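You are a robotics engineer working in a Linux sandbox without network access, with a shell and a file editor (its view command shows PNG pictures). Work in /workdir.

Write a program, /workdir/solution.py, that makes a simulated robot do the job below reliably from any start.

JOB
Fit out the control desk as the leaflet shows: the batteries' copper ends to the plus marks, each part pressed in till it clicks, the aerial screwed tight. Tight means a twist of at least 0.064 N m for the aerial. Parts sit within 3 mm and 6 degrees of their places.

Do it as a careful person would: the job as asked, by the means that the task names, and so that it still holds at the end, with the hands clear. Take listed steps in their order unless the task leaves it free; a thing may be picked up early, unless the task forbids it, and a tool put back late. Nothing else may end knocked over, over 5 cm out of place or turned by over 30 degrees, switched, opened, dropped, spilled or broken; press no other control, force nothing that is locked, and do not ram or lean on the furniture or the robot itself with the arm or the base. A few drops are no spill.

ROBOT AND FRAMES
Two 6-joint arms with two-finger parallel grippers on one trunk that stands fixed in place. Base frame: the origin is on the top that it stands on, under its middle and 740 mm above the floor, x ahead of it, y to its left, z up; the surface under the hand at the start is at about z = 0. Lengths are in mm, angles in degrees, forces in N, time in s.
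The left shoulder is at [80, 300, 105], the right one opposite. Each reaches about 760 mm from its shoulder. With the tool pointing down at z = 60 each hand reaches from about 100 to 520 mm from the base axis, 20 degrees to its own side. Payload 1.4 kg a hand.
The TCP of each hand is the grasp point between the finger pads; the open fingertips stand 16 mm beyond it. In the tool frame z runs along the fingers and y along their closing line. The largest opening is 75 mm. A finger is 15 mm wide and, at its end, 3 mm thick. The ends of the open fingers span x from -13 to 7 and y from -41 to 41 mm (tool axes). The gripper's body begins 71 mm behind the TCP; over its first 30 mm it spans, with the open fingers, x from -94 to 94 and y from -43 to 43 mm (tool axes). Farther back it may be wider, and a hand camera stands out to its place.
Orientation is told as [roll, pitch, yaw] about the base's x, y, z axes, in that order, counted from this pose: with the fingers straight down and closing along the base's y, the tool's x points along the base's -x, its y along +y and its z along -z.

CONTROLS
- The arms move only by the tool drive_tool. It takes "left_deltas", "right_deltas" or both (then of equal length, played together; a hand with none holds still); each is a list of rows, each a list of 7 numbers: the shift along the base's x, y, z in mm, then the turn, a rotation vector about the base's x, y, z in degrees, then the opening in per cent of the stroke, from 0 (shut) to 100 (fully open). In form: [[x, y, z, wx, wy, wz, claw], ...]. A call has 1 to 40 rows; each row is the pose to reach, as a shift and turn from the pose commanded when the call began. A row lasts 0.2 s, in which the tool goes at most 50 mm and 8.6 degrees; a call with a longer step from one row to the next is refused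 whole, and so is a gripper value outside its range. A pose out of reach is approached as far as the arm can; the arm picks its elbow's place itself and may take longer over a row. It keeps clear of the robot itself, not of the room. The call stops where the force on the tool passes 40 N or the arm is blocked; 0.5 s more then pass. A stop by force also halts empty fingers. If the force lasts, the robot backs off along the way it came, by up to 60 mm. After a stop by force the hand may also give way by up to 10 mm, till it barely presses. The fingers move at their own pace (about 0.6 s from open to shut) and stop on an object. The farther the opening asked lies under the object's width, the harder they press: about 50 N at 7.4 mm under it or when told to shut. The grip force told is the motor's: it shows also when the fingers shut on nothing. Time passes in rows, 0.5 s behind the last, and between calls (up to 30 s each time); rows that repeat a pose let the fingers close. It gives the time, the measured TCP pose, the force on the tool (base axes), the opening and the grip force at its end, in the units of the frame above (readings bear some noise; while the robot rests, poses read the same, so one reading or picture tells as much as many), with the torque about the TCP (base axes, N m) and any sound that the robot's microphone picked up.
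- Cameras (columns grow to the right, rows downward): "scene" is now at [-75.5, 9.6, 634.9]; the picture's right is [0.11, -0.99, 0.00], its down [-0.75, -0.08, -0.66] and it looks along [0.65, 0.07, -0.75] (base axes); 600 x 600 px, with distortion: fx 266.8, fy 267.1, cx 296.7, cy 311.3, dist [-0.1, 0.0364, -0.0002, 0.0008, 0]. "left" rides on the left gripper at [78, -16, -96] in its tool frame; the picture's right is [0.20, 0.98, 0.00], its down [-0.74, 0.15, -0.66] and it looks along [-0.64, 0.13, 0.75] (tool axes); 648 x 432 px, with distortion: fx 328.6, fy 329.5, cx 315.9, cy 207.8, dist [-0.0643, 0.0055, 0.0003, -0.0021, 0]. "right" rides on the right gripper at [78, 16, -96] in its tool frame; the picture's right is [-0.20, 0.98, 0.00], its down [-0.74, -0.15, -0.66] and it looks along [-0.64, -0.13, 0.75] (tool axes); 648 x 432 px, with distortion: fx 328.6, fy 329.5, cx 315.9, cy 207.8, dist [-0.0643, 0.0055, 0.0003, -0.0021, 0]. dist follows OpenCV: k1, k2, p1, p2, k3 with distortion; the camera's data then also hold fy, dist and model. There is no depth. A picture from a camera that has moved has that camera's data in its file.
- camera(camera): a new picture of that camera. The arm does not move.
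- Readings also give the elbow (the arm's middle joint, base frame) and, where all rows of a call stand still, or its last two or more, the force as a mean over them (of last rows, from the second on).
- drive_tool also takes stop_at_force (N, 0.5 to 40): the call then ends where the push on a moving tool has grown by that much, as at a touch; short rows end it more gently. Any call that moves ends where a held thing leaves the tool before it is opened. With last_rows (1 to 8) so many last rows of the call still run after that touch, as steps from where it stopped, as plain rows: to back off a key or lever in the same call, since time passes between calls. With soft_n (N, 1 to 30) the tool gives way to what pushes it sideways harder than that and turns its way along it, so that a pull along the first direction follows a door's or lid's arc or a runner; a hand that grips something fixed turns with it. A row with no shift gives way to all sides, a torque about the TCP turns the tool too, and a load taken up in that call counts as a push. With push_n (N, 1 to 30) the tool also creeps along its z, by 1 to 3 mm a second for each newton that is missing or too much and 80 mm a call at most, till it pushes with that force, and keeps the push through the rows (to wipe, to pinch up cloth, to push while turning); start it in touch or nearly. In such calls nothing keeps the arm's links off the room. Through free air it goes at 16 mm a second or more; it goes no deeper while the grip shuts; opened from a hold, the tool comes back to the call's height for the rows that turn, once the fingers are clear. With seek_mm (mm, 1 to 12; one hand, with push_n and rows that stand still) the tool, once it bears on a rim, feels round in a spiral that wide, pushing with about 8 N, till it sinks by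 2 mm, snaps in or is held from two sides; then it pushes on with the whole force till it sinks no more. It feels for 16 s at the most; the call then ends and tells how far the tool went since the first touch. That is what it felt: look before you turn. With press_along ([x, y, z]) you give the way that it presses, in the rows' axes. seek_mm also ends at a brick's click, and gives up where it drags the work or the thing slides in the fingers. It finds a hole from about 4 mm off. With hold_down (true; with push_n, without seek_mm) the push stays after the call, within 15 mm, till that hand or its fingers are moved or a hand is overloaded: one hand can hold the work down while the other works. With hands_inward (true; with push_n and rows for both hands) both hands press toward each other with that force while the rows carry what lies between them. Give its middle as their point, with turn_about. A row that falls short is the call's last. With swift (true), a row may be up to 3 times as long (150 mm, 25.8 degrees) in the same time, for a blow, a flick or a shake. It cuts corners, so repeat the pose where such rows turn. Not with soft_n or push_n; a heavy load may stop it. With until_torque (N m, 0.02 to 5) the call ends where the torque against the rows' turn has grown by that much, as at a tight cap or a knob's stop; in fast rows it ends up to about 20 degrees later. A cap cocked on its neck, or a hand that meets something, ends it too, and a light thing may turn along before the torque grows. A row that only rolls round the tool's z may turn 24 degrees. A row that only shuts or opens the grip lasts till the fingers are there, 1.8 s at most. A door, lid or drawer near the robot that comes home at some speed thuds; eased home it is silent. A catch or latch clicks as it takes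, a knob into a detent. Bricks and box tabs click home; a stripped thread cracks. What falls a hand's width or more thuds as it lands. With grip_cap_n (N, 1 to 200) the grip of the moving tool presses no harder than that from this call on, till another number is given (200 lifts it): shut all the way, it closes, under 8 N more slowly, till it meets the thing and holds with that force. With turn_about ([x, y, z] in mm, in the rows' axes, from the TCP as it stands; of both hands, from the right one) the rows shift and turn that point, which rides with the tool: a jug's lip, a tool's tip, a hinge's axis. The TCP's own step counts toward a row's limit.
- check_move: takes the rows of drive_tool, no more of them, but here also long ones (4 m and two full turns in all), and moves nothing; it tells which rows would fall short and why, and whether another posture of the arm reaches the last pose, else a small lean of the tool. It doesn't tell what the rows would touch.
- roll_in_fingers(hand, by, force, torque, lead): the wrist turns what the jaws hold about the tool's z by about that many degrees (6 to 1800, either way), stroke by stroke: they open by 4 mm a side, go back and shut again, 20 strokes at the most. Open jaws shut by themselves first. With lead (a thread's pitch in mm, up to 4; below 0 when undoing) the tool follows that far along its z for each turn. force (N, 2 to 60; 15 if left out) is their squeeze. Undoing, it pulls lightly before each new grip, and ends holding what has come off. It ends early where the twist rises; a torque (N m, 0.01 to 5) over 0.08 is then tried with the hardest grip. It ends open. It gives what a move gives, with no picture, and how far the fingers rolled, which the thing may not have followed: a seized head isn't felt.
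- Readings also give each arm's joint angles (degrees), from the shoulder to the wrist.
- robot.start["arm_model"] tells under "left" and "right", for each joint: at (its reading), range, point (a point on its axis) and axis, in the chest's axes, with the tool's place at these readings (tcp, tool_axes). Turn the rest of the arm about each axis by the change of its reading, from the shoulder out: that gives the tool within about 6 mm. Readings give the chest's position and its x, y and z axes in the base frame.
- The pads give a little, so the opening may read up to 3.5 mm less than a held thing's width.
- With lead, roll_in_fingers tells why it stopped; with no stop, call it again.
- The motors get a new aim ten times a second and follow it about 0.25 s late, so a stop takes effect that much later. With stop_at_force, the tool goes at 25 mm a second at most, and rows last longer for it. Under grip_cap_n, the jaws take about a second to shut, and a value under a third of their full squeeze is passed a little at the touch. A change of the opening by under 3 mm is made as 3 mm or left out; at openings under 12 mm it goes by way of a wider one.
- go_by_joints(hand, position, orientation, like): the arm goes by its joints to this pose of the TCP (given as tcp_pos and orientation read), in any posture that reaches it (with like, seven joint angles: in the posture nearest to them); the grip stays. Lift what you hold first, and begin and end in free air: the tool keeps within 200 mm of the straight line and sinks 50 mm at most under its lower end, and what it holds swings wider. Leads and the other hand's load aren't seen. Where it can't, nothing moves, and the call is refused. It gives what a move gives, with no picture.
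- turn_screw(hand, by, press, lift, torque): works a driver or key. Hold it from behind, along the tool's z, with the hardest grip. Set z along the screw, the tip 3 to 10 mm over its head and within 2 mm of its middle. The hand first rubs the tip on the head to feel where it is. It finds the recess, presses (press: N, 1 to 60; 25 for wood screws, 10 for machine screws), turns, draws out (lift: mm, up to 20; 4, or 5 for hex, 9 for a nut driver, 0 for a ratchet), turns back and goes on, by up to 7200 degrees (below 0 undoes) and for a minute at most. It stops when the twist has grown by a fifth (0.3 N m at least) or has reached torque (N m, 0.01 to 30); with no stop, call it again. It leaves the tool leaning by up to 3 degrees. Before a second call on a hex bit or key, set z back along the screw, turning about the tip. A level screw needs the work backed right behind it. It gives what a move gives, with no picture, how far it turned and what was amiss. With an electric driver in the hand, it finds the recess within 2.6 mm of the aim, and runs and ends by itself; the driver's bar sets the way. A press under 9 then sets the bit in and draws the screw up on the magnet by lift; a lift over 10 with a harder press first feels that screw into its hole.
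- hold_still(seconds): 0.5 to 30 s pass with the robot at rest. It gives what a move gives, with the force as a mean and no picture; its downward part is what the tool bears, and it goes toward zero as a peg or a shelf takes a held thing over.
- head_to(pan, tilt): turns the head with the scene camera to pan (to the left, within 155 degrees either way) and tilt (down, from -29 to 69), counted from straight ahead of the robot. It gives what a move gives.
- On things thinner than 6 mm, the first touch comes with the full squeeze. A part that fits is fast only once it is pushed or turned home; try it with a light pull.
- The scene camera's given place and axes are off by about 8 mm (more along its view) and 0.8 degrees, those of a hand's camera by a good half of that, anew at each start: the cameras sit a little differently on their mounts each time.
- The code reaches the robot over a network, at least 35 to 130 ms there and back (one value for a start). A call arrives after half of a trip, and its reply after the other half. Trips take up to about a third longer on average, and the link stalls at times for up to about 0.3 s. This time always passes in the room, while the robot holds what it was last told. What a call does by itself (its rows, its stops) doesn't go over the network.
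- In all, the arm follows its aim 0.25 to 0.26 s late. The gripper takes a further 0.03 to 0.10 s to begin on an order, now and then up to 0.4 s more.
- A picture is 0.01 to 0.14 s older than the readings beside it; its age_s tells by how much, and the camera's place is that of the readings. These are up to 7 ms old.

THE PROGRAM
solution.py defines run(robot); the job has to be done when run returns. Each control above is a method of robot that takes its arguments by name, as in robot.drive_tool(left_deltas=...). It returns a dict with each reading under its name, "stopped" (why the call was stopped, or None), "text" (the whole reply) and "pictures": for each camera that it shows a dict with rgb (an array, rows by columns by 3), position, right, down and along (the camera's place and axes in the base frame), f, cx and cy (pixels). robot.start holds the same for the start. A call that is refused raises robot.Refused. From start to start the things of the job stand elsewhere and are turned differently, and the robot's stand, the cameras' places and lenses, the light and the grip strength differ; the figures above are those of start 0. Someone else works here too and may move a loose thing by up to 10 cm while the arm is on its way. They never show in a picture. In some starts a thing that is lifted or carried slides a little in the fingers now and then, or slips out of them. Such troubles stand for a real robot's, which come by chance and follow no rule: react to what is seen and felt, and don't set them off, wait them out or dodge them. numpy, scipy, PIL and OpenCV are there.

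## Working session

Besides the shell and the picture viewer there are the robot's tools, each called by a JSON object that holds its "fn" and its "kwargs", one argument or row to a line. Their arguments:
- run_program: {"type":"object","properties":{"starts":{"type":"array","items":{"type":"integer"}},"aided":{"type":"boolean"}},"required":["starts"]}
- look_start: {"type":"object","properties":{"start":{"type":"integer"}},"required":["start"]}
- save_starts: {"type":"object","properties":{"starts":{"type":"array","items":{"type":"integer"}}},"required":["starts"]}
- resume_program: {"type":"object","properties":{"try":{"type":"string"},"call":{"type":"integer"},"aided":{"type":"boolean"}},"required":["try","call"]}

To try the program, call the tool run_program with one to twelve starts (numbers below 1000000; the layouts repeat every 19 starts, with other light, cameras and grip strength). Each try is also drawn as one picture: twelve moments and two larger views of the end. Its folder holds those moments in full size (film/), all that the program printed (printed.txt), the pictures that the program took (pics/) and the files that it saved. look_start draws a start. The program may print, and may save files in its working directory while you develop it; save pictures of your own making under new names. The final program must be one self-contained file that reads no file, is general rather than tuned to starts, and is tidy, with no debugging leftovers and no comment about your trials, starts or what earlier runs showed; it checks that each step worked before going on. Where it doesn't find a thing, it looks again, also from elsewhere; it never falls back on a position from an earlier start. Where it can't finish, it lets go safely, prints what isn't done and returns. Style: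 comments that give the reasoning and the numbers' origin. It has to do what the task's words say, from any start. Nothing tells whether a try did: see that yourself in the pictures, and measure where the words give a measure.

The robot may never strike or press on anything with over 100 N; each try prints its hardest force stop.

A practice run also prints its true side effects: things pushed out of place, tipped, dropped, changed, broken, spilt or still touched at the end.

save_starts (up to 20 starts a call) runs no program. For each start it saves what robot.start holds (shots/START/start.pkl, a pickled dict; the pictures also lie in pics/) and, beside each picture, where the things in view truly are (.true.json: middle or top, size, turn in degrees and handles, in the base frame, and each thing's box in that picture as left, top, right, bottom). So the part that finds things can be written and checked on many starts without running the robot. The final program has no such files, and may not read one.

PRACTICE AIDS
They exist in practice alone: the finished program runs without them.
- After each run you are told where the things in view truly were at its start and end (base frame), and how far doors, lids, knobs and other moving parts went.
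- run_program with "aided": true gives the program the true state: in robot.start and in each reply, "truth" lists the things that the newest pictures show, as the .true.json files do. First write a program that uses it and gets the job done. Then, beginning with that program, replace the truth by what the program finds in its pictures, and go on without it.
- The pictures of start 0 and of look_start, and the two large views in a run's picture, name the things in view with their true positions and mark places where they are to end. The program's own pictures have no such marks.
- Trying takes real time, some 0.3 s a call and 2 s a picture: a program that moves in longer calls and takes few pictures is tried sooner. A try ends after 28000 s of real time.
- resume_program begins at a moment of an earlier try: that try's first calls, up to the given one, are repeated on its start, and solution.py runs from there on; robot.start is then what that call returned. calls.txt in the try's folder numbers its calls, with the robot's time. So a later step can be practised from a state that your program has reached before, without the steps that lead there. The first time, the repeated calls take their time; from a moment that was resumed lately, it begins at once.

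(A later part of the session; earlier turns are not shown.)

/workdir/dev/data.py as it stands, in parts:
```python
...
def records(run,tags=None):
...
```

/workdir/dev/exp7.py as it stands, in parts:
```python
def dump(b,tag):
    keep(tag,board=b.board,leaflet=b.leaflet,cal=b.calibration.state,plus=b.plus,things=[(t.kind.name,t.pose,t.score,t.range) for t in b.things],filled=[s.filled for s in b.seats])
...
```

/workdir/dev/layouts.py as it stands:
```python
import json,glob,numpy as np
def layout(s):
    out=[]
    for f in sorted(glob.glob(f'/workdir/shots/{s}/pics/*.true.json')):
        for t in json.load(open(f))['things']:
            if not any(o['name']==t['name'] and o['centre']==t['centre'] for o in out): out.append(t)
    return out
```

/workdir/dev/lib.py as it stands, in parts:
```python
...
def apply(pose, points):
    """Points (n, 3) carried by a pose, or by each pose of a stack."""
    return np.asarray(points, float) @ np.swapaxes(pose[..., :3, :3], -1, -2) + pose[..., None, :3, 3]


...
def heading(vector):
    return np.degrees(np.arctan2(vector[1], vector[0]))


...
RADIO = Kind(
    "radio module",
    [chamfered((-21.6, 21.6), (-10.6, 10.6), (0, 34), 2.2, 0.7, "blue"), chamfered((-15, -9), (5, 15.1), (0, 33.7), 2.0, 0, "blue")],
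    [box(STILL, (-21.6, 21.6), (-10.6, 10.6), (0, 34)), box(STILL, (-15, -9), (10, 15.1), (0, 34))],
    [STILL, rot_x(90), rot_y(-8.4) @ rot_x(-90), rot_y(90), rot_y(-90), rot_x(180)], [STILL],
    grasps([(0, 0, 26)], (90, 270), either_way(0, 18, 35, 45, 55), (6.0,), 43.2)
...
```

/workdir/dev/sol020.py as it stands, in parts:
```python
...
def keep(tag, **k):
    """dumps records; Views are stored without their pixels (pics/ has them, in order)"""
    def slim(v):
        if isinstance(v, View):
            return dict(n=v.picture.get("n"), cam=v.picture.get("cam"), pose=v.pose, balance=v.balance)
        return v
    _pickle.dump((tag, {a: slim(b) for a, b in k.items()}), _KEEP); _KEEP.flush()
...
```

View /workdir/v/a.png

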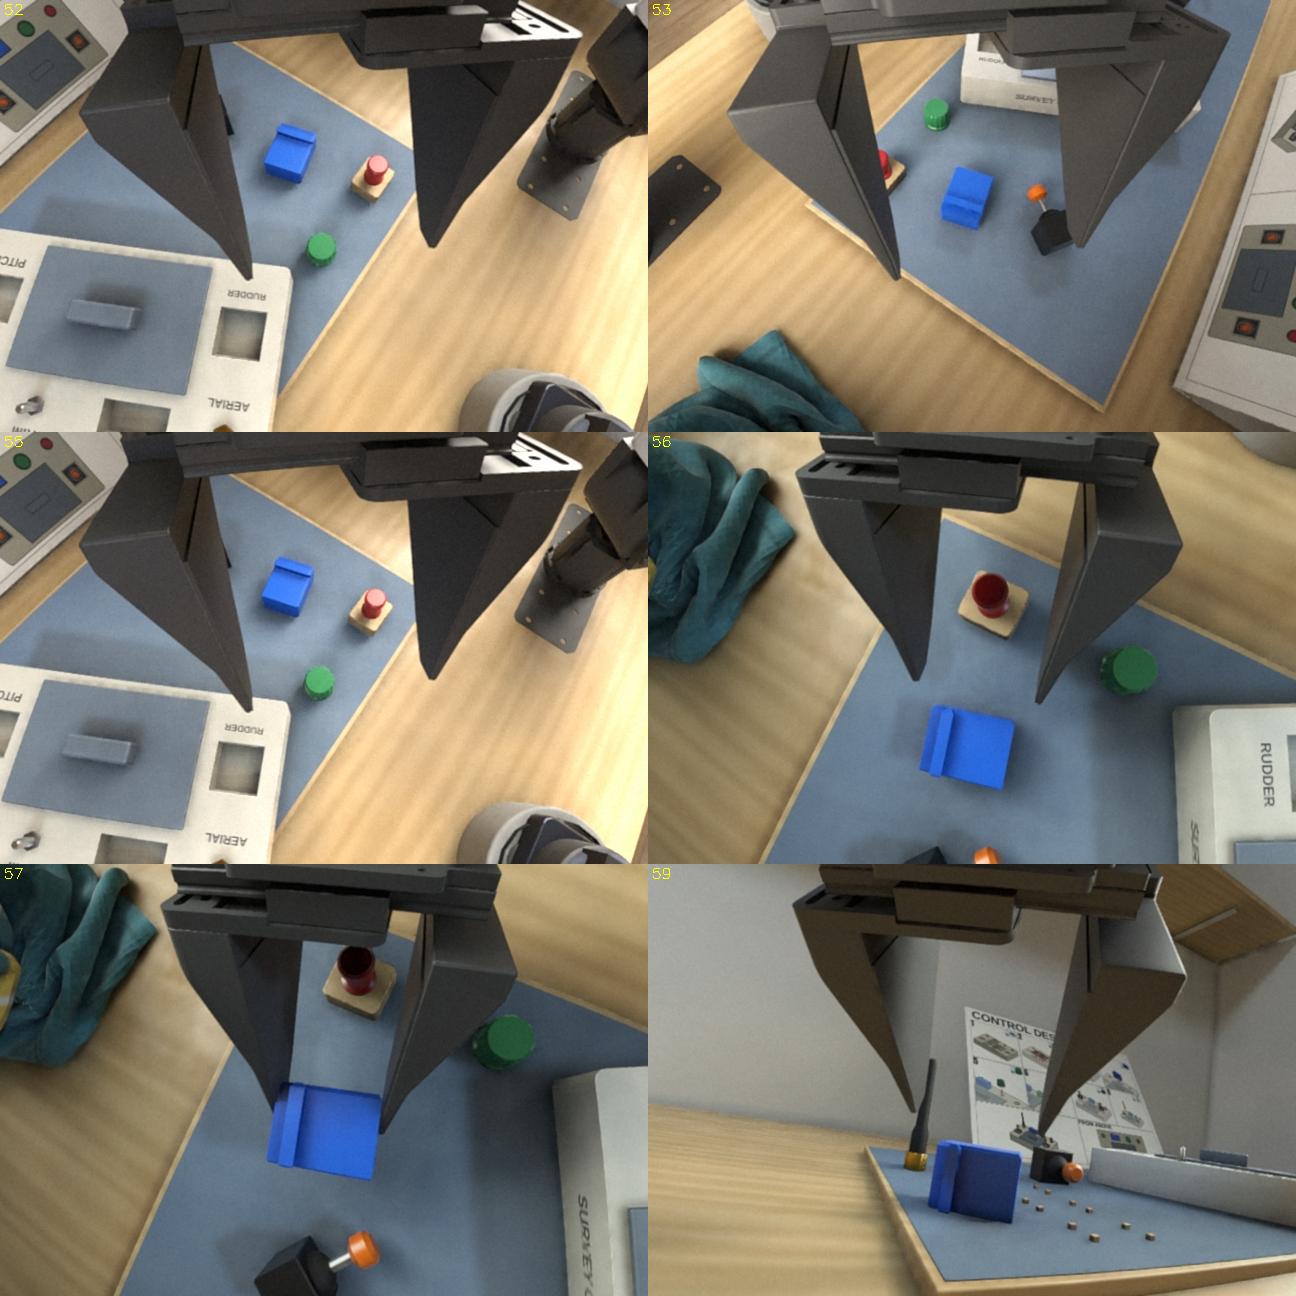

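```bash
cd /workdir/dev; sed -n 1,155p ../src/20_shapes.py; sed -n 60,211p ../src/30_vision.py; python3 -c "
from layouts import layout
for s in range(19):
  print(s,[(t['name'][:5],t['tilt'],t['foot_top_z']) for t in layout(s) if 'radio m' in t['name'] or 'knob' in t['name']])"
```

```text
# ---------------------------------------------------------------------------
# Shapes: everything that is looked for is a union of convex, one-coloured solids
# ---------------------------------------------------------------------------


class Solid:
    """The convex hull of some corners, with points sampled along its edges."""

    def __init__(self, corners, colour, spacing=2.0):
        self.corners, self.colour = np.array(corners, float), colour
        hull = ConvexHull(self.corners)
        self.planes, self.volume = np.unique(hull.equations.round(5), axis=0), hull.volume
        samples = []
        for face, neighbours in enumerate(hull.neighbors):
            for opposite, other in enumerate(neighbours):
                normals = hull.equations[[face, other], :3]
                if other > face and normals[0] @ normals[1] < 0.9999:
                    a, b = self.corners[np.delete(hull.simplices[face], opposite)]
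                    count = max(1, round(norm(b - a) / spacing))
                    samples += [(a + (b - a) * (k + 0.5) / count, unit(b - a), *normals) for k in range(count)]
        self.samples = np.array(samples)  # point, direction, the two faces' normals

    def crossing(self, origins, directions, skin):
        """Where each ray enters and leaves the solid, grown by skin (enters > leaves: a miss)."""
        height = origins @ self.planes[:, :3].T + self.planes[:, 3] - skin
        rate = directions @ self.planes[:, :3].T
        at = -height / np.where(abs(rate) < 1e-9, 1e-9, rate)
        inward = rate <= -1e-9
        return np.where(inward, at, -np.inf).max(1), np.where(inward, np.inf, at).min(1)


def block(x, y, z, colour):
    return Solid(list(itertools.product(x, y, z)), colour)


def chamfered(x, y, z, foot, head, colour):
    """A block whose lower and upper edges are cut back by foot and head."""
    levels = ((z[0], foot), (z[0] + foot, 0), (z[1] - head, 0), (z[1], head))
    return Solid([(a, b, height) for height, cut in levels
                  for a in (x[0] + cut, x[1] - cut) for b in (y[0] + cut, y[1] - cut)], colour)


def lathed(profile, colour, centre=(0.0, 0.0), sides=24):
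    """A convex solid turned about a vertical axis from (height, radius) pairs."""
    angles = np.arange(sides) * 2 * np.pi / sides
    return Solid([(centre[0] + r * np.cos(a), centre[1] + r * np.sin(a), z) for z, r in profile for a in angles], colour)


def hidden_by(solids, pose, points, eye, skin):
    """Which points the solids hide from the eye."""
    back = inverse(pose)
    points, eye = apply(back, points), apply(back, [eye])
    hidden = np.zeros(len(points), bool)
    for solid in solids:
        enters, leaves = solid.crossing(points, eye - points, skin)
        hidden |= (enters < leaves) & (leaves > 0) & (enters < 1)
    return hidden


class Edges:
    """Edge points of a model, in its own frame, as seen from one place.

    outward points from the side that has the named colour to the side that hasn't.
    """

    def __init__(self, points, along, outward, colours):
        self.points, self.along, self.outward = points, along, outward
        self.colours = np.broadcast_to(colours, len(points))

    def __getitem__(self, chosen):
        return Edges(self.points[chosen], self.along[chosen], self.outward[chosen], self.colours[chosen])

    @staticmethod
    def joined(parts):
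        return Edges(*[np.concatenate([getattr(p, name) for p in parts])
                       for name in ("points", "along", "outward", "colours")])

    @staticmethod
    def line(a, b, outward, colour, spacing, margin=0.0):
        a, b = np.array(a, float), np.array(b, float)
        a, b = a + unit(b - a) * margin, b - unit(b - a) * margin
        count = max(1, round(norm(b - a) / spacing))
        points = a + np.outer((np.arange(count) + 0.5) / count, b - a)
        return Edges(points, np.tile(unit(b - a), (count, 1)), np.tile(np.array(outward, float), (count, 1)), colour)

    @staticmethod
    def rectangle(centre, half, colour, spacing, margin=1.5):
        corners = np.array(centre) + np.array([[-1, -1, 0], [1, -1, 0], [1, 1, 0], [-1, 1, 0]]) * [*half, 0]
        return Edges.joined([Edges.line(a, b, np.cross(unit(b - a), UP), colour, spacing, margin)
                             for a, b in zip(corners, np.roll(corners, -1, 0))])

    @staticmethod
    def circle(centre, radius, colour, count):
        outward = rot_z(np.arange(count) * 360 / count)[:, :3, 0]
        return Edges(np.array(centre) + radius * outward, np.cross(UP, outward), outward, colour)


class Outline:
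    """A model whose edges are the same from everywhere."""

    def __init__(self, *edges):
        self.outline = Edges.joined(edges)

    def edges(self, eye):
        return self.outline


class Shape:
    """Solids that move as one, and which of their edges count.

    Besides the outline: with creases, the sharp edges inside it; with lid, the rim of the top face.
    span: only those between these heights.
    """

    def __init__(self, solids, creases=False, lid=False, span=(-np.inf, np.inf)):
        self.solids, self.creases, self.span = solids, creases, span
        self.corners = np.concatenate([solid.corners for solid in solids])
        self.lid = self.corners[:, 2].max() - 0.01 if lid else np.inf

    def edges(self, eye):
        found = []
        for solid in self.solids:
            points, along, first, second = np.swapaxes(solid.samples, 0, 1)
            facing = [np.sum(normals * (eye - points), 1) > 0 for normals in (first, second)]
            rim = facing[0] != facing[1]
            crease = facing[0] & facing[1] & ((np.sum(first * second, 1) < 0.5) & self.creases | (points[:, 2] > self.lid))
            edges = Edges(points, along, first + second, np.where(rim, solid.colour, "any"))
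            edges = edges[(rim | crease) & (points[:, 2] > self.span[0]) & (points[:, 2] < self.span[1])]
            for other in self.solids:
                if other is not solid:
                    # An edge doesn't show behind another solid, nor (unless shaded) before one of its own colour.
                    enters, leaves = other.crossing(edges.points, unit(eye - edges.points), -0.05)
                    blends = other.colour == solid.colour
                    if self.creases and blends:
                        edges.colours = np.where(enters < leaves, "any", edges.colours)
                    edges = edges[(enters > leaves) | (leaves < 0.3) & (self.creases or not blends or edges.points[:, 2] > self.lid)]
            found.append(edges)
        return Edges.joined(found)


def box(pose, x, y, z):
    """A box from its extents in the frame of the pose: (pose of its middle, half sizes)."""
    low, high = np.array([x, y, z], float).T
    return pose @ shift(*(low + high) / 2), (high - low) / 2


def drum(pose, radius, z):
    """A round box about the z axis of the pose: (pose of its middle, [radius, half height])."""
    return pose @ shift(z=(z[0] + z[1]) / 2), np.array([radius, (z[1] - z[0]) / 2])


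def placed(pose, boxes):
    return [(pose @ where, half) for where, half in boxes]

    def lookup(self, image, pixels):
        """The image's values at the nearest pixels."""
        index = np.clip(pixels + 0.5, 0, self.size - 1).astype(np.intp)
        return image[index[..., 1], index[..., 0]]

    def shows(self, pixels):
        """Which pixels lie in the picture and aren't covered by the hand."""
        return ((pixels > 3) & (pixels < self.size - 4)).all(-1) & (self.lookup(self.blocked, pixels) == 0)

    def sees(self, points):
        """Which points are in the picture with nothing known in the way."""
        shown = self.shows(self.project(points))
        for solids, where in self.blockers:
            shown[shown] = ~hidden_by(solids, where, points[shown], self.eye, 0.0)
        return shown

    def cover(self, solids, pose, margin):
        """Marks the solids' outline, grown by margin pixels, as blocked."""
        mask = np.zeros_like(self.blocked)
        for solid in solids:
            outline = self.project(apply(pose, np.r_[solid.corners, solid.samples[::4, 0]]))
            cv2.fillConvexPoly(mask, cv2.convexHull(np.clip(outline, -2000, 2000).round().astype(np.int32)), 1)
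        self.blocked |= cv2.dilate(mask, np.ones((2 * margin + 1,) * 2, np.uint8))

    def edges_of(self, model, pose):
        """The model's edges that should show here: world points, pixels, outward normals and colours."""
        edges = model.edges(apply(inverse(pose), [self.eye])[0])
        points = apply(pose, edges.points)
        pixels = self.project(points)
        along = self.project(apply(pose, edges.points + 0.1 * edges.along)) - pixels
        outward = self.project(apply(pose, edges.points + 0.1 * edges.outward)) - pixels
        normals = unit(along[:, ::-1] * [1, -1])
        normals *= np.where(np.sum(normals * outward, 1) < 0, -1, 1)[:, None]
        shown = self.sees(points)
        return points[shown], pixels[shown], normals[shown], edges.colours[shown]

    def nearest_edges(self, pixels, normals, colours, reach):
        """Along each normal, the offset in pixels to the likeliest edge within reach, and how clear it is."""
        offsets = np.arange(-reach - 2.0, reach + 2.01, 0.5)
        line = pixels[:, None] + normals[:, None] * offsets[:, None]
        sideways = (normals[:, ::-1] * [1, -1])[:, None]
        profile = sum(cv2.remap(self.rgb, (line + k * sideways).astype(np.float32), None, cv2.INTER_LINEAR,
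                                borderMode=cv2.BORDER_REPLICATE) for k in (-1.2, 0, 1.2)) / 3
        change = norm(profile[:, 5:-3] - profile[:, 3:-5])
        contrast = change / np.sqrt(profile[:, 4:-4].mean(2) + 0.05)
        offsets, rank = offsets[4:-4], np.sqrt(contrast)
        for colour in set(colours):
            chosen = colours == colour
            rank[chosen] *= edge_likeness(profile[chosen, :-8], profile[chosen, 8:], colour)
        peak = (change[:, 1:-1] >= change[:, :-2]) & (change[:, 1:-1] >= change[:, 2:])
        best = 1 + np.argmax(rank[:, 1:-1] * peak * np.exp(-0.7 * (offsets[1:-1] / reach) ** 2), 1)
        row = np.arange(len(best))
        a, b, c = change[row, best - 1], change[row, best], change[row, best + 1]
        found = offsets[best] + np.clip(0.25 * (a - c) / np.minimum(a - 2 * b + c, -1e-6), -0.25, 0.25)
        clear = ramp(rank[row, best], 0.10, 0.20) * peak[row, best - 1]
        return found, clear * self.shows(pixels + normals * found[:, None])


def ramp(value, zero, one):
    return np.clip((value - zero) / (one - zero), 0, 1)


def edge_likeness(inside, outside, colour):
    """How well the colours on the two sides of an edge suit the rim of a thing of this colour."""
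    if colour in ("any", "slate"):
        return 1.0
    if colour == "darker":
        return 0.3 + 0.7 * (outside.sum(-1) > inside.sum(-1))
    if colour == "dark":
        return 0.3 + 0.7 * (outside.max(-1) > inside.max(-1)) * ramp(inside.max(-1), 0.8, 0.45)
    own, other = likeness(inside, colour), likeness(outside, colour)
    return 0.3 + 0.7 * ramp(own - other, 0.0, 0.5)


class Fit:
    """A fitted pose, the share and the number of its edge points that were found, and its certainty."""

    def __init__(self, pose, share=0.0, count=0.0, information=None):
        self.pose, self.share, self.count, self.information = pose, share, count, information
        self.score, self.view = share, None


EDGE_NOISE = 0.8  # px; more than the scatter, as neighbouring edge points err alike


def fit(model, pose, views, spread, reaches=(6, 3, 2), prior=None):
    """Moves the model until its edges lie on the pictures' edges (robust Gauss-Newton).

    spread: how far the pose may stray from the prior (the starting pose if left out), either
    six standard deviations (shift, turn; base axes) or an information matrix.
    """
    prior = pose if prior is None else prior
    trust = np.diag(1.0 / np.square(spread)) if np.ndim(spread) == 1 else spread
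    result = Fit(pose)
    for reach in reaches:
        slopes, misses, weights = [], [], []
        for view in views:
            points, pixels, normals, colours = view.edges_of(model, pose)
            if len(points) == 0:
                continue
            found, clear = view.nearest_edges(pixels, normals, colours, reach)
            slope = np.stack([np.sum((view.project(points + 0.1 * axis) - pixels) * normals, 1) / 0.1
                              for axis in np.eye(3)], 1)
            slopes.append(np.c_[slope, np.radians(np.cross(points - pose[:3, 3], slope))])
            misses.append(found)
            weights.append(clear)
        if not slopes:
            return Fit(pose)
        slopes, misses, clear = np.concatenate(slopes), np.concatenate(misses), np.concatenate(weights)
        step, pull = np.zeros(6), trust @ gap(pose, prior)
        for scale in np.array([1.0, 0.6, 0.4, 0.25, 0.25]) * reach:
            weights = clear / (1 + ((misses - slopes @ step) / scale) ** 2) ** 2 / EDGE_NOISE**2
            information = slopes.T @ (slopes * weights[:, None])
            step = np.linalg.solve(information + trust, slopes.T @ (weights * misses) + pull)
        pose = nudged(pose, step)
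        count = np.sum(clear * ramp(abs(misses - slopes @ step), 1.2, 0.6))
        result = Fit(pose, count / len(clear), count, information)
    return result


def edge_field(view, blur):
    """At each pixel a vector across the edge there, of nearly unit length where the edge is clear."""
    grey = cv2.GaussianBlur(np.sqrt(view.rgb.mean(2)), (0, 0), blur)
    slope = np.dstack([cv2.Sobel(grey, -1, 1, 0), cv2.Sobel(grey, -1, 0, 1)])
    return slope / (norm(slope)[..., None] + 0.08 / blur)


def edge_scores(view, field, pixels, normals):
    """For stacks of edge pixels: how strongly the picture has edges there that run the same way."""
    return (np.sum(view.lookup(field, pixels) * normals, -1) ** 2 * view.shows(pixels)).sum(-1)


def match_plan(view, image, frame, extent, template, yaws):
    """Slides a template over the image as seen from straight above.

    frame: the level plane that is searched; extent: the ranges of its x and y. template(points, turn) gives
    the weights of points round the thing, which turn takes into its frame. Gives the best pose and its score.
    """
    step = 4.0
    x, y = np.meshgrid(*[np.arange(*span, step) for span in extent], indexing="ij")
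    points = apply(frame, np.c_[x.ravel(), y.ravel(), np.zeros(x.size)])
    plan = (view.lookup(image, view.project(points)) * view.sees(points)).reshape(x.shape).astype(np.float32)
    reach = np.arange(-(len(x) // 2), len(x) // 2 + 1) * step
    around = np.c_[(*grid(reach, reach), np.zeros(len(reach) ** 2))]
    found = []
    for yaw in yaws:
        weights = template(around, rot_z(-yaw)).reshape(len(reach), -1).astype(np.float32)
        match = cv2.filter2D(plan, -1, weights / weights.clip(0).sum(), borderType=cv2.BORDER_CONSTANT)
        found.append((match.max(), x.flat[match.argmax()], y.flat[match.argmax()], yaw))
    score, x, y, yaw = max(found)
    return frame @ shift(x, y) @ rot_z(yaw), score
0 [('radio', 90, [9.0, 35.0]), ('trim ', 0, [9.0, 28.0])]
1 [('radio', 0, [9.0, 43.0]), ('trim ', 0, [9.0, 28.0])]
2 [('radio', 0, [9.0, 43.0]), ('trim ', 0, [9.0, 28.0])]
3 [('radio', 90, [9.0, 35.0]), ('trim ', 0, [9.0, 28.0])]
4 [('radio', 90, [9.0, 35.0]), ('trim ', 0, [9.0, 28.0])]
5 [('radio', 0, [9.0, 43.0]), ('trim ', 0, [9.0, 28.0])]
6 [('radio', 0, [9.0, 43.0]), ('trim ', 0, [9.0, 28.0])]
7 [('radio', 90, [9.0, 35.0]), ('trim ', 0, [9.0, 28.0])]
8 [('radio', 90, [9.0, 35.0]), ('trim ', 0, [9.0, 28.0])]
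9 [('radio', 90, [9.0, 35.0]), ('trim ', 0, [9.0, 28.0])]
10 [('radio', 90, [9.0, 35.0]), ('trim ', 0, [9.0, 28.0])]
11 [('radio', 0, [9.0, 43.0]), ('trim ', 0, [9.0, 28.0])]
12 [('radio', 0, [9.0, 43.0]), ('trim ', 0, [9.0, 28.0])]
13 [('radio', 90, [9.0, 35.0]), ('trim ', 0, [9.0, 28.0])]
14 [('radio', 90, [9.0, 35.0]), ('trim ', 0, [9.0, 28.0])]
15 [('radio', 0, [9.0, 43.0]), ('trim ', 0, [9.0, 28.0])]
16 [('radio', 90, [9.0, 35.0]), ('trim ', 0, [9.0, 28.0])]
17 [('radio', 90, [9.0, 35.0]), ('trim ', 0, [9.0, 28.0])]
18 [('radio', 90, [9.0, 35.0]), ('trim ', 0, [9.0, 28.0])]
```

```bash
cd /workdir/dev; ls ../runs | tr '\n' ' '; cat > t79.py <<'E'
# collects the pictures that show the radio where it lay at the start
from data import *
from layouts import layout
out=[]
for d in sorted(glob.glob('/workdir/runs/02[0-3]_*')):
    run=os.path.basename(d);s=int(run.split('start')[1])
    if not os.path.exists(d+'/keep.pkl'): continue
    t=[t for t in layout(s%19) if t['name']=='radio module'][0]
    R=records(run,['hover','load'])
    bal={k['view'].picture.get('cam',os.path.basename(k['view'].file).split('_')[1][:-4]):k['view'].balance for _,k in R}
    H=[k for tag,k in R if tag=='hover' and k['kind']=='radio module']
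    if not H: continue
    k=H[0];p=k['pose']
    print(run,s%19,t['tilt'],t['yaw'],'x',round(heading(p[:2,0])),'up',p[2,:3],'off',apply(p,[RADIO.middle])[0]-t['centre'],k['view'].n)
    out.append((run,s,t,p,k['view'].n,bal,k['view'].pose,k['width']))
pickle.dump(out,open('radios.pkl','wb'))
E
python3 t79.py
```

```text
002_start1 003_start12 004_start12 005_start12 006_start10 006_start18 006_start25 006_start6 007_start26 007_start6 008_start13 008_start18 008_start6 008_start7 009_start12 009_start6 010_start0 010_start5 011_start2 011_start4 012_start2 012_start4 013_start0 013_start13 013_start4 013_start7 014_start13 014_start2 014_start4 015_start0 015_start11 015_start5 016_start19 016_start20 016_start22 016_start23 016_start27 016_start31 017_start22 017_start23 017_start37 018_start40 018_start43 018_start44 018_start45 018_start47 018_start48 018_start49 018_start51 018_start53 018_start54 018_start55 018_start56 019_start57 019_start58 019_start60 019_start61 019_start63 019_start65 019_start67 019_start68 019_start69 019_start71 019_start74 019_start75 020_start57 020_start58 020_start61 020_start67 020_start68 020_start69 021_start76 021_start77 021_start78 021_start79 021_start80 021_start81 021_start82 021_start83 021_start84 021_start85 021_start86 021_start87 022_start13 022_start4 023_start100 023_start104 023_start105 023_start106 023_start88 023_start89 023_start90 023_start91 023_start92 023_start93 023_start94 023_start97 020_start57 0 90 74.0 x 74 up [-0.  1. -0.] off [-14.    0.3   0.1] 44
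020_start58 1 0 -75.0 x -75 up [-0. -0.  1.] off [-2.3 -2.6  0.1] 48
020_start61 4 90 -73.0 x -73 up [-0.  1. -0.] off [-10.6  -2.6   0.2] 43
020_start67 10 90 -122.0 x -122 up [ 0.  1. -0.] off [-2.9 -0.4 -0. ] 68
020_start68 11 0 -75.0 x -75 up [ 0. -0.  1.] off [ 8.3 -6.8  0.2] 39
020_start69 12 0 -75.0 x -74 up [0. 0. 1.] off [-2.7  1.8  0.1] 82
021_start76 0 90 74.0 x 74 up [-0.  1. -0.] off [-12.4   0.1   0.3] 43
021_start77 1 0 -75.0 x -75 up [ 0. -0.  1.] off [-4.6 -2.5  0.1] 51
021_start79 3 90 -4.0 x -6 up [ 0.  1. -0.] off [-13.5  -4.3   0.1] 43
021_start80 4 90 -73.0 x -73 up [-0.  1. -0.] off [-12.5  -1.9  -0.1] 45
021_start81 5 0 -75.0 x -75 up [ 0. -0.  1.] off [-6.8 -1.9  0.1] 51
021_start82 6 0 -75.0 x -76 up [-0. -0.  1.] off [-4.6 -3.1  0.1] 46
021_start83 7 90 80.0 x 80 up [-0.  1. -0.] off [-9.8 -1.4  0.3] 45
021_start84 8 90 154.0 x 156 up [ 0.  1. -0.] off [-6.9  3.4  0.1] 42
021_start85 9 90 -120.0 x -120 up [ 0.  1. -0.] off [7.5 1.7 0.4] 49
021_start86 10 90 -122.0 x -122 up [ 0.  1. -0.] off [ 5.  -2.5 -0. ] 52
021_start87 11 0 -75.0 x -75 up [ 0. -0.  1.] off [10.5 -4.3  0.2] 44
023_start100 5 0 -75.0 x -75 up [ 0. -0.  1.] off [-7.7 -2.4  0.2] 59
023_start104 9 90 -120.0 x -118 up [ 0.  1. -0.] off [4.3 0.9 0.2] 49
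023_start105 10 90 -122.0 x -123 up [ 0.  1. -0.] off [ 3.2 -1.2 -0.1] 52
023_start106 11 0 -75.0 x -75 up [ 0. -0.  1.] off [10.6 -5.3  0.1] 40
023_start88 12 0 -75.0 x -74 up [0. 0. 1.] off [1.5 1.4 0.2] 56
023_start89 13 90 59.0 x 60 up [-0.  1. -0.] off [10.8  5.7  0.1] 48
023_start90 14 90 164.0 x 165 up [ 0.  1. -0.] off [ 5.6 -1.3  0.2] 50
023_start91 15 0 -75.0 x -76 up [ 0. -0.  1.] off [-9.5 -6.8  0.2] 49
023_start92 16 90 106.0 x 106 up [-0.1 -1.  -0. ] off [ 7.4 -2.4 -0.7] 56
023_start93 17 90 127.0 x 127 up [-0.  1. -0.] off [-0.5 -2.4  0.3] 43
023_start97 2 0 -75.0 x -75 up [ 0. -0.  1.] off [-5.9 -2.9  0.2] 40
```

```bash
cd /workdir/dev; sed -n 1,60p ../src/30_vision.py; sed -n 1,71p ../src/40_hand.py; cat ../runs/023_start92/pics/305_left.json
```

```text
# ---------------------------------------------------------------------------
# Pictures, and fitting a model's edges to them
# ---------------------------------------------------------------------------


class View:
    """One picture with its lens, the camera's best known pose and what is known to block it."""

    def __init__(self, picture, pose=None, balance=(1.0, 1.0, 1.0)):
        self.picture = picture
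        self.told = np.eye(4)
        self.told[:3] = np.array([picture[k] for k in ("right", "down", "along", "position")]).T
        self.told[:3, :3] = Rotation.from_matrix(self.told[:3, :3]).as_matrix()
        self.pose = self.told if pose is None else pose
        self.balance = np.array(balance, np.float32)
        self.size = np.array(picture["rgb"].shape[1::-1])
        self.focal = np.array([picture["f"], picture.get("fy", picture["f"])])
        self.centre = np.array([picture["cx"], picture["cy"]])
        self.distortion = np.array(picture.get("dist", np.zeros(5)), float)
        self.blocked = np.zeros(self.size[::-1], np.uint8)  # pixels covered by the hand
        self.blockers = []  # (solids, pose) of other things in the way
        self.likenesses = {}

    @property
    def eye(self):
        return self.pose[:3, 3]

    @cached_property
    def rgb(self):
        """White-balanced, slightly smoothed against grain, and scaled so that the picture's light parts are 1."""
        rgb = cv2.GaussianBlur(self.picture["rgb"].astype(np.float32), (0, 0), 0.7) * self.balance
        return rgb / np.float32(np.percentile(rgb[::8, ::8].max(2), 80))

    def like(self, colour):
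        if colour not in self.likenesses:
            self.likenesses[colour] = likeness(self.rgb, colour)
        return self.likenesses[colour]

    def project(self, points):
        local = (points - self.eye) @ self.pose[:3, :3]
        depth = np.maximum(local[..., 2], 1.0)
        x, y = local[..., 0] / depth, local[..., 1] / depth
        k1, k2, p1, p2, k3 = self.distortion
        r = np.minimum(x * x + y * y, 3.0)  # the polynomial only holds a little way past the corners
        radial = 1 + r * (k1 + r * (k2 + r * k3))
        return np.stack([x * radial + 2 * p1 * x * y + p2 * (r + 2 * x * x),
                         y * radial + 2 * p2 * x * y + p1 * (r + 2 * y * y)], -1) * self.focal + self.centre

    def rays(self, pixels):
        lens = np.array([[self.focal[0], 0, self.centre[0]], [0, self.focal[1], self.centre[1]], [0, 0, 1]])
        flat = cv2.undistortPoints(np.array(pixels, float).reshape(-1, 1, 2), lens, self.distortion)[:, 0]
        return unit(np.c_[flat, np.ones(len(flat))] @ self.pose[:3, :3].T)

    def on_plane(self, pixels, z):
        """Where the pixels' rays meet the level plane at height z."""
        rays = self.rays(pixels)
        return self.eye + rays * ((z - self.eye[2]) / np.minimum(rays[:, 2], -1e-3))[:, None]



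# ---------------------------------------------------------------------------
# The hand as its own camera sees it (tool frame; the right hand is the left's mirror image)
# ---------------------------------------------------------------------------

OPEN = 75.0
TIP = 16.0  # the fingertips lie this far beyond the TCP
FRONT = 6.4  # x of the fingers' flat side, which faces the camera

# A finger's outline as (x, distance from its pad, z), triangulated from pictures at several openings.
FINGER_OUTER = [(FRONT, 2.7, TIP), (FRONT, 7.6, -11.9), (FRONT, 23.7, -50.4)]
FINGER_BACK = [(-4.2, 0.0, TIP), (-19.4, 0.0, -1.7), (-68.3, 3.6, -55.0)]


def nominal_mount(hand):
    """The hand camera's pose in the tool frame, as the robot reports it."""
    side = SIDE[hand]
    mount = shift(78.2, -16.3 * side, -96.5)
    axes = [[0.2029 * side, 0.9792, 0.0], [-0.7386, 0.153 * side, -0.6568], [-0.6428, 0.1331 * side, 0.7544]]
    mount[:3, :3] = Rotation.from_matrix(np.transpose(axes)).as_matrix()
    return mount


def finger_points(points, side, width):
    return (np.array(points, float) + [0, width / 2, 0]) * [1, side, 1]


def finger_outline(hand):
    """The open fingers' outline: it tells how the camera really sits on its mount."""
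    lines = []
    for side in (-1, 1):
        outer, back = finger_points(FINGER_OUTER, side, OPEN), finger_points(FINGER_BACK, side, OPEN)
        for a, b, outward, part in ((outer[0], outer[1], [0, side, 0], 0.8), (outer[1], outer[2], [0, side, 0], 0.85),
                                    (back[0], back[1], [-1, 0, 1], 0.9), (back[1], back[2], [-1, 0, 1], 0.6)):
            lines.append(Edges.line(a + 0.12 * (b - a), a + part * (b - a), outward, "darker", 2.0))
        if side == SIDE[hand]:  # only the finger farther from the camera shows its tip's end
            lines.append(Edges.line(finger_points([(FRONT, 0, TIP)], side, OPEN)[0], back[0], [0, 0, 1], "darker", 1.2, 2.0))
    return Outline(*lines)


FINGER_SOLIDS = {
    side: [Solid(finger_points(corners, side, 0.0), "dark", 8.0) for corners in (
        [(FRONT, 0, TIP), (FRONT, 0, -12), *FINGER_OUTER[:2], *FINGER_BACK[:2], (-4.2, 2.7, TIP), (-28, 0, -12), (-28, 7.6, -12)],
        [(FRONT, 0, -12), (-28, 0, -12), (-28, 7.6, -12), *FINGER_OUTER[1:], (FRONT, 0, -70), (FRONT, 26, -62),
         (FRONT, 26, -70), (-70, 0, -55), (-70, 24, -55)])]
    for side in (-1, 1)}
HAND_RAIL = [block((-40, 7), (-66, 66), (-72, -59), "dark")]


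def cover_hand(view, tool, width):
    for side, solids in FINGER_SOLIDS.items():
        view.cover(solids, tool @ shift(y=side * width / 2), 3)
    view.cover(HAND_RAIL, tool, 3)


def find_mount(hand, pictures):
    """The camera's true pose on the hand, from pictures with open fingers.

    Averaging them blurs the backgrounds away and leaves the fingers sharp.
    """
    view = View(dict(pictures[0], rgb=np.mean([p["rgb"] for p in pictures], 0)), nominal_mount(hand))
    model = finger_outline(hand)
    # Mounts are off by some 4 mm (more along the view) and 0.5 degrees.
    across, along = np.arange(-12, 12.1, 1.2), np.arange(-18, 18.1, 3.0)
    steps = np.stack(grid(across, across, along), 1) @ view.pose[:3, :3].T
    points, _, normals, _ = view.edges_of(model, np.eye(4))
    scores = edge_scores(view, edge_field(view, 2.0), view.project(points + steps[:, None]), normals)
    fits = [fit(model, shift(*steps[k]), [view], [8, 8, 8, 0.2, 0.2, 0.2], (5, 3, 2, 2)) for k in np.argsort(-scores)[:6]]
    best = max(fits, key=lambda f: f.share)
    return inverse(best.pose) @ view.pose, best.share
{"position": [290.0, -64.9, 183.0], "right": [0.4155, -0.9051, 0.0896], "down": [-0.907, -0.4053, 0.1139], "along": [-0.0669, -0.1286, -0.9895], "f": 328.6, "cx": 315.9, "cy": 207.8, "fy": 329.5, "dist": [-0.0643, 0.0055, 0.0003, -0.0021, 0], "model": "radial", "age_s": 0.037}
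```

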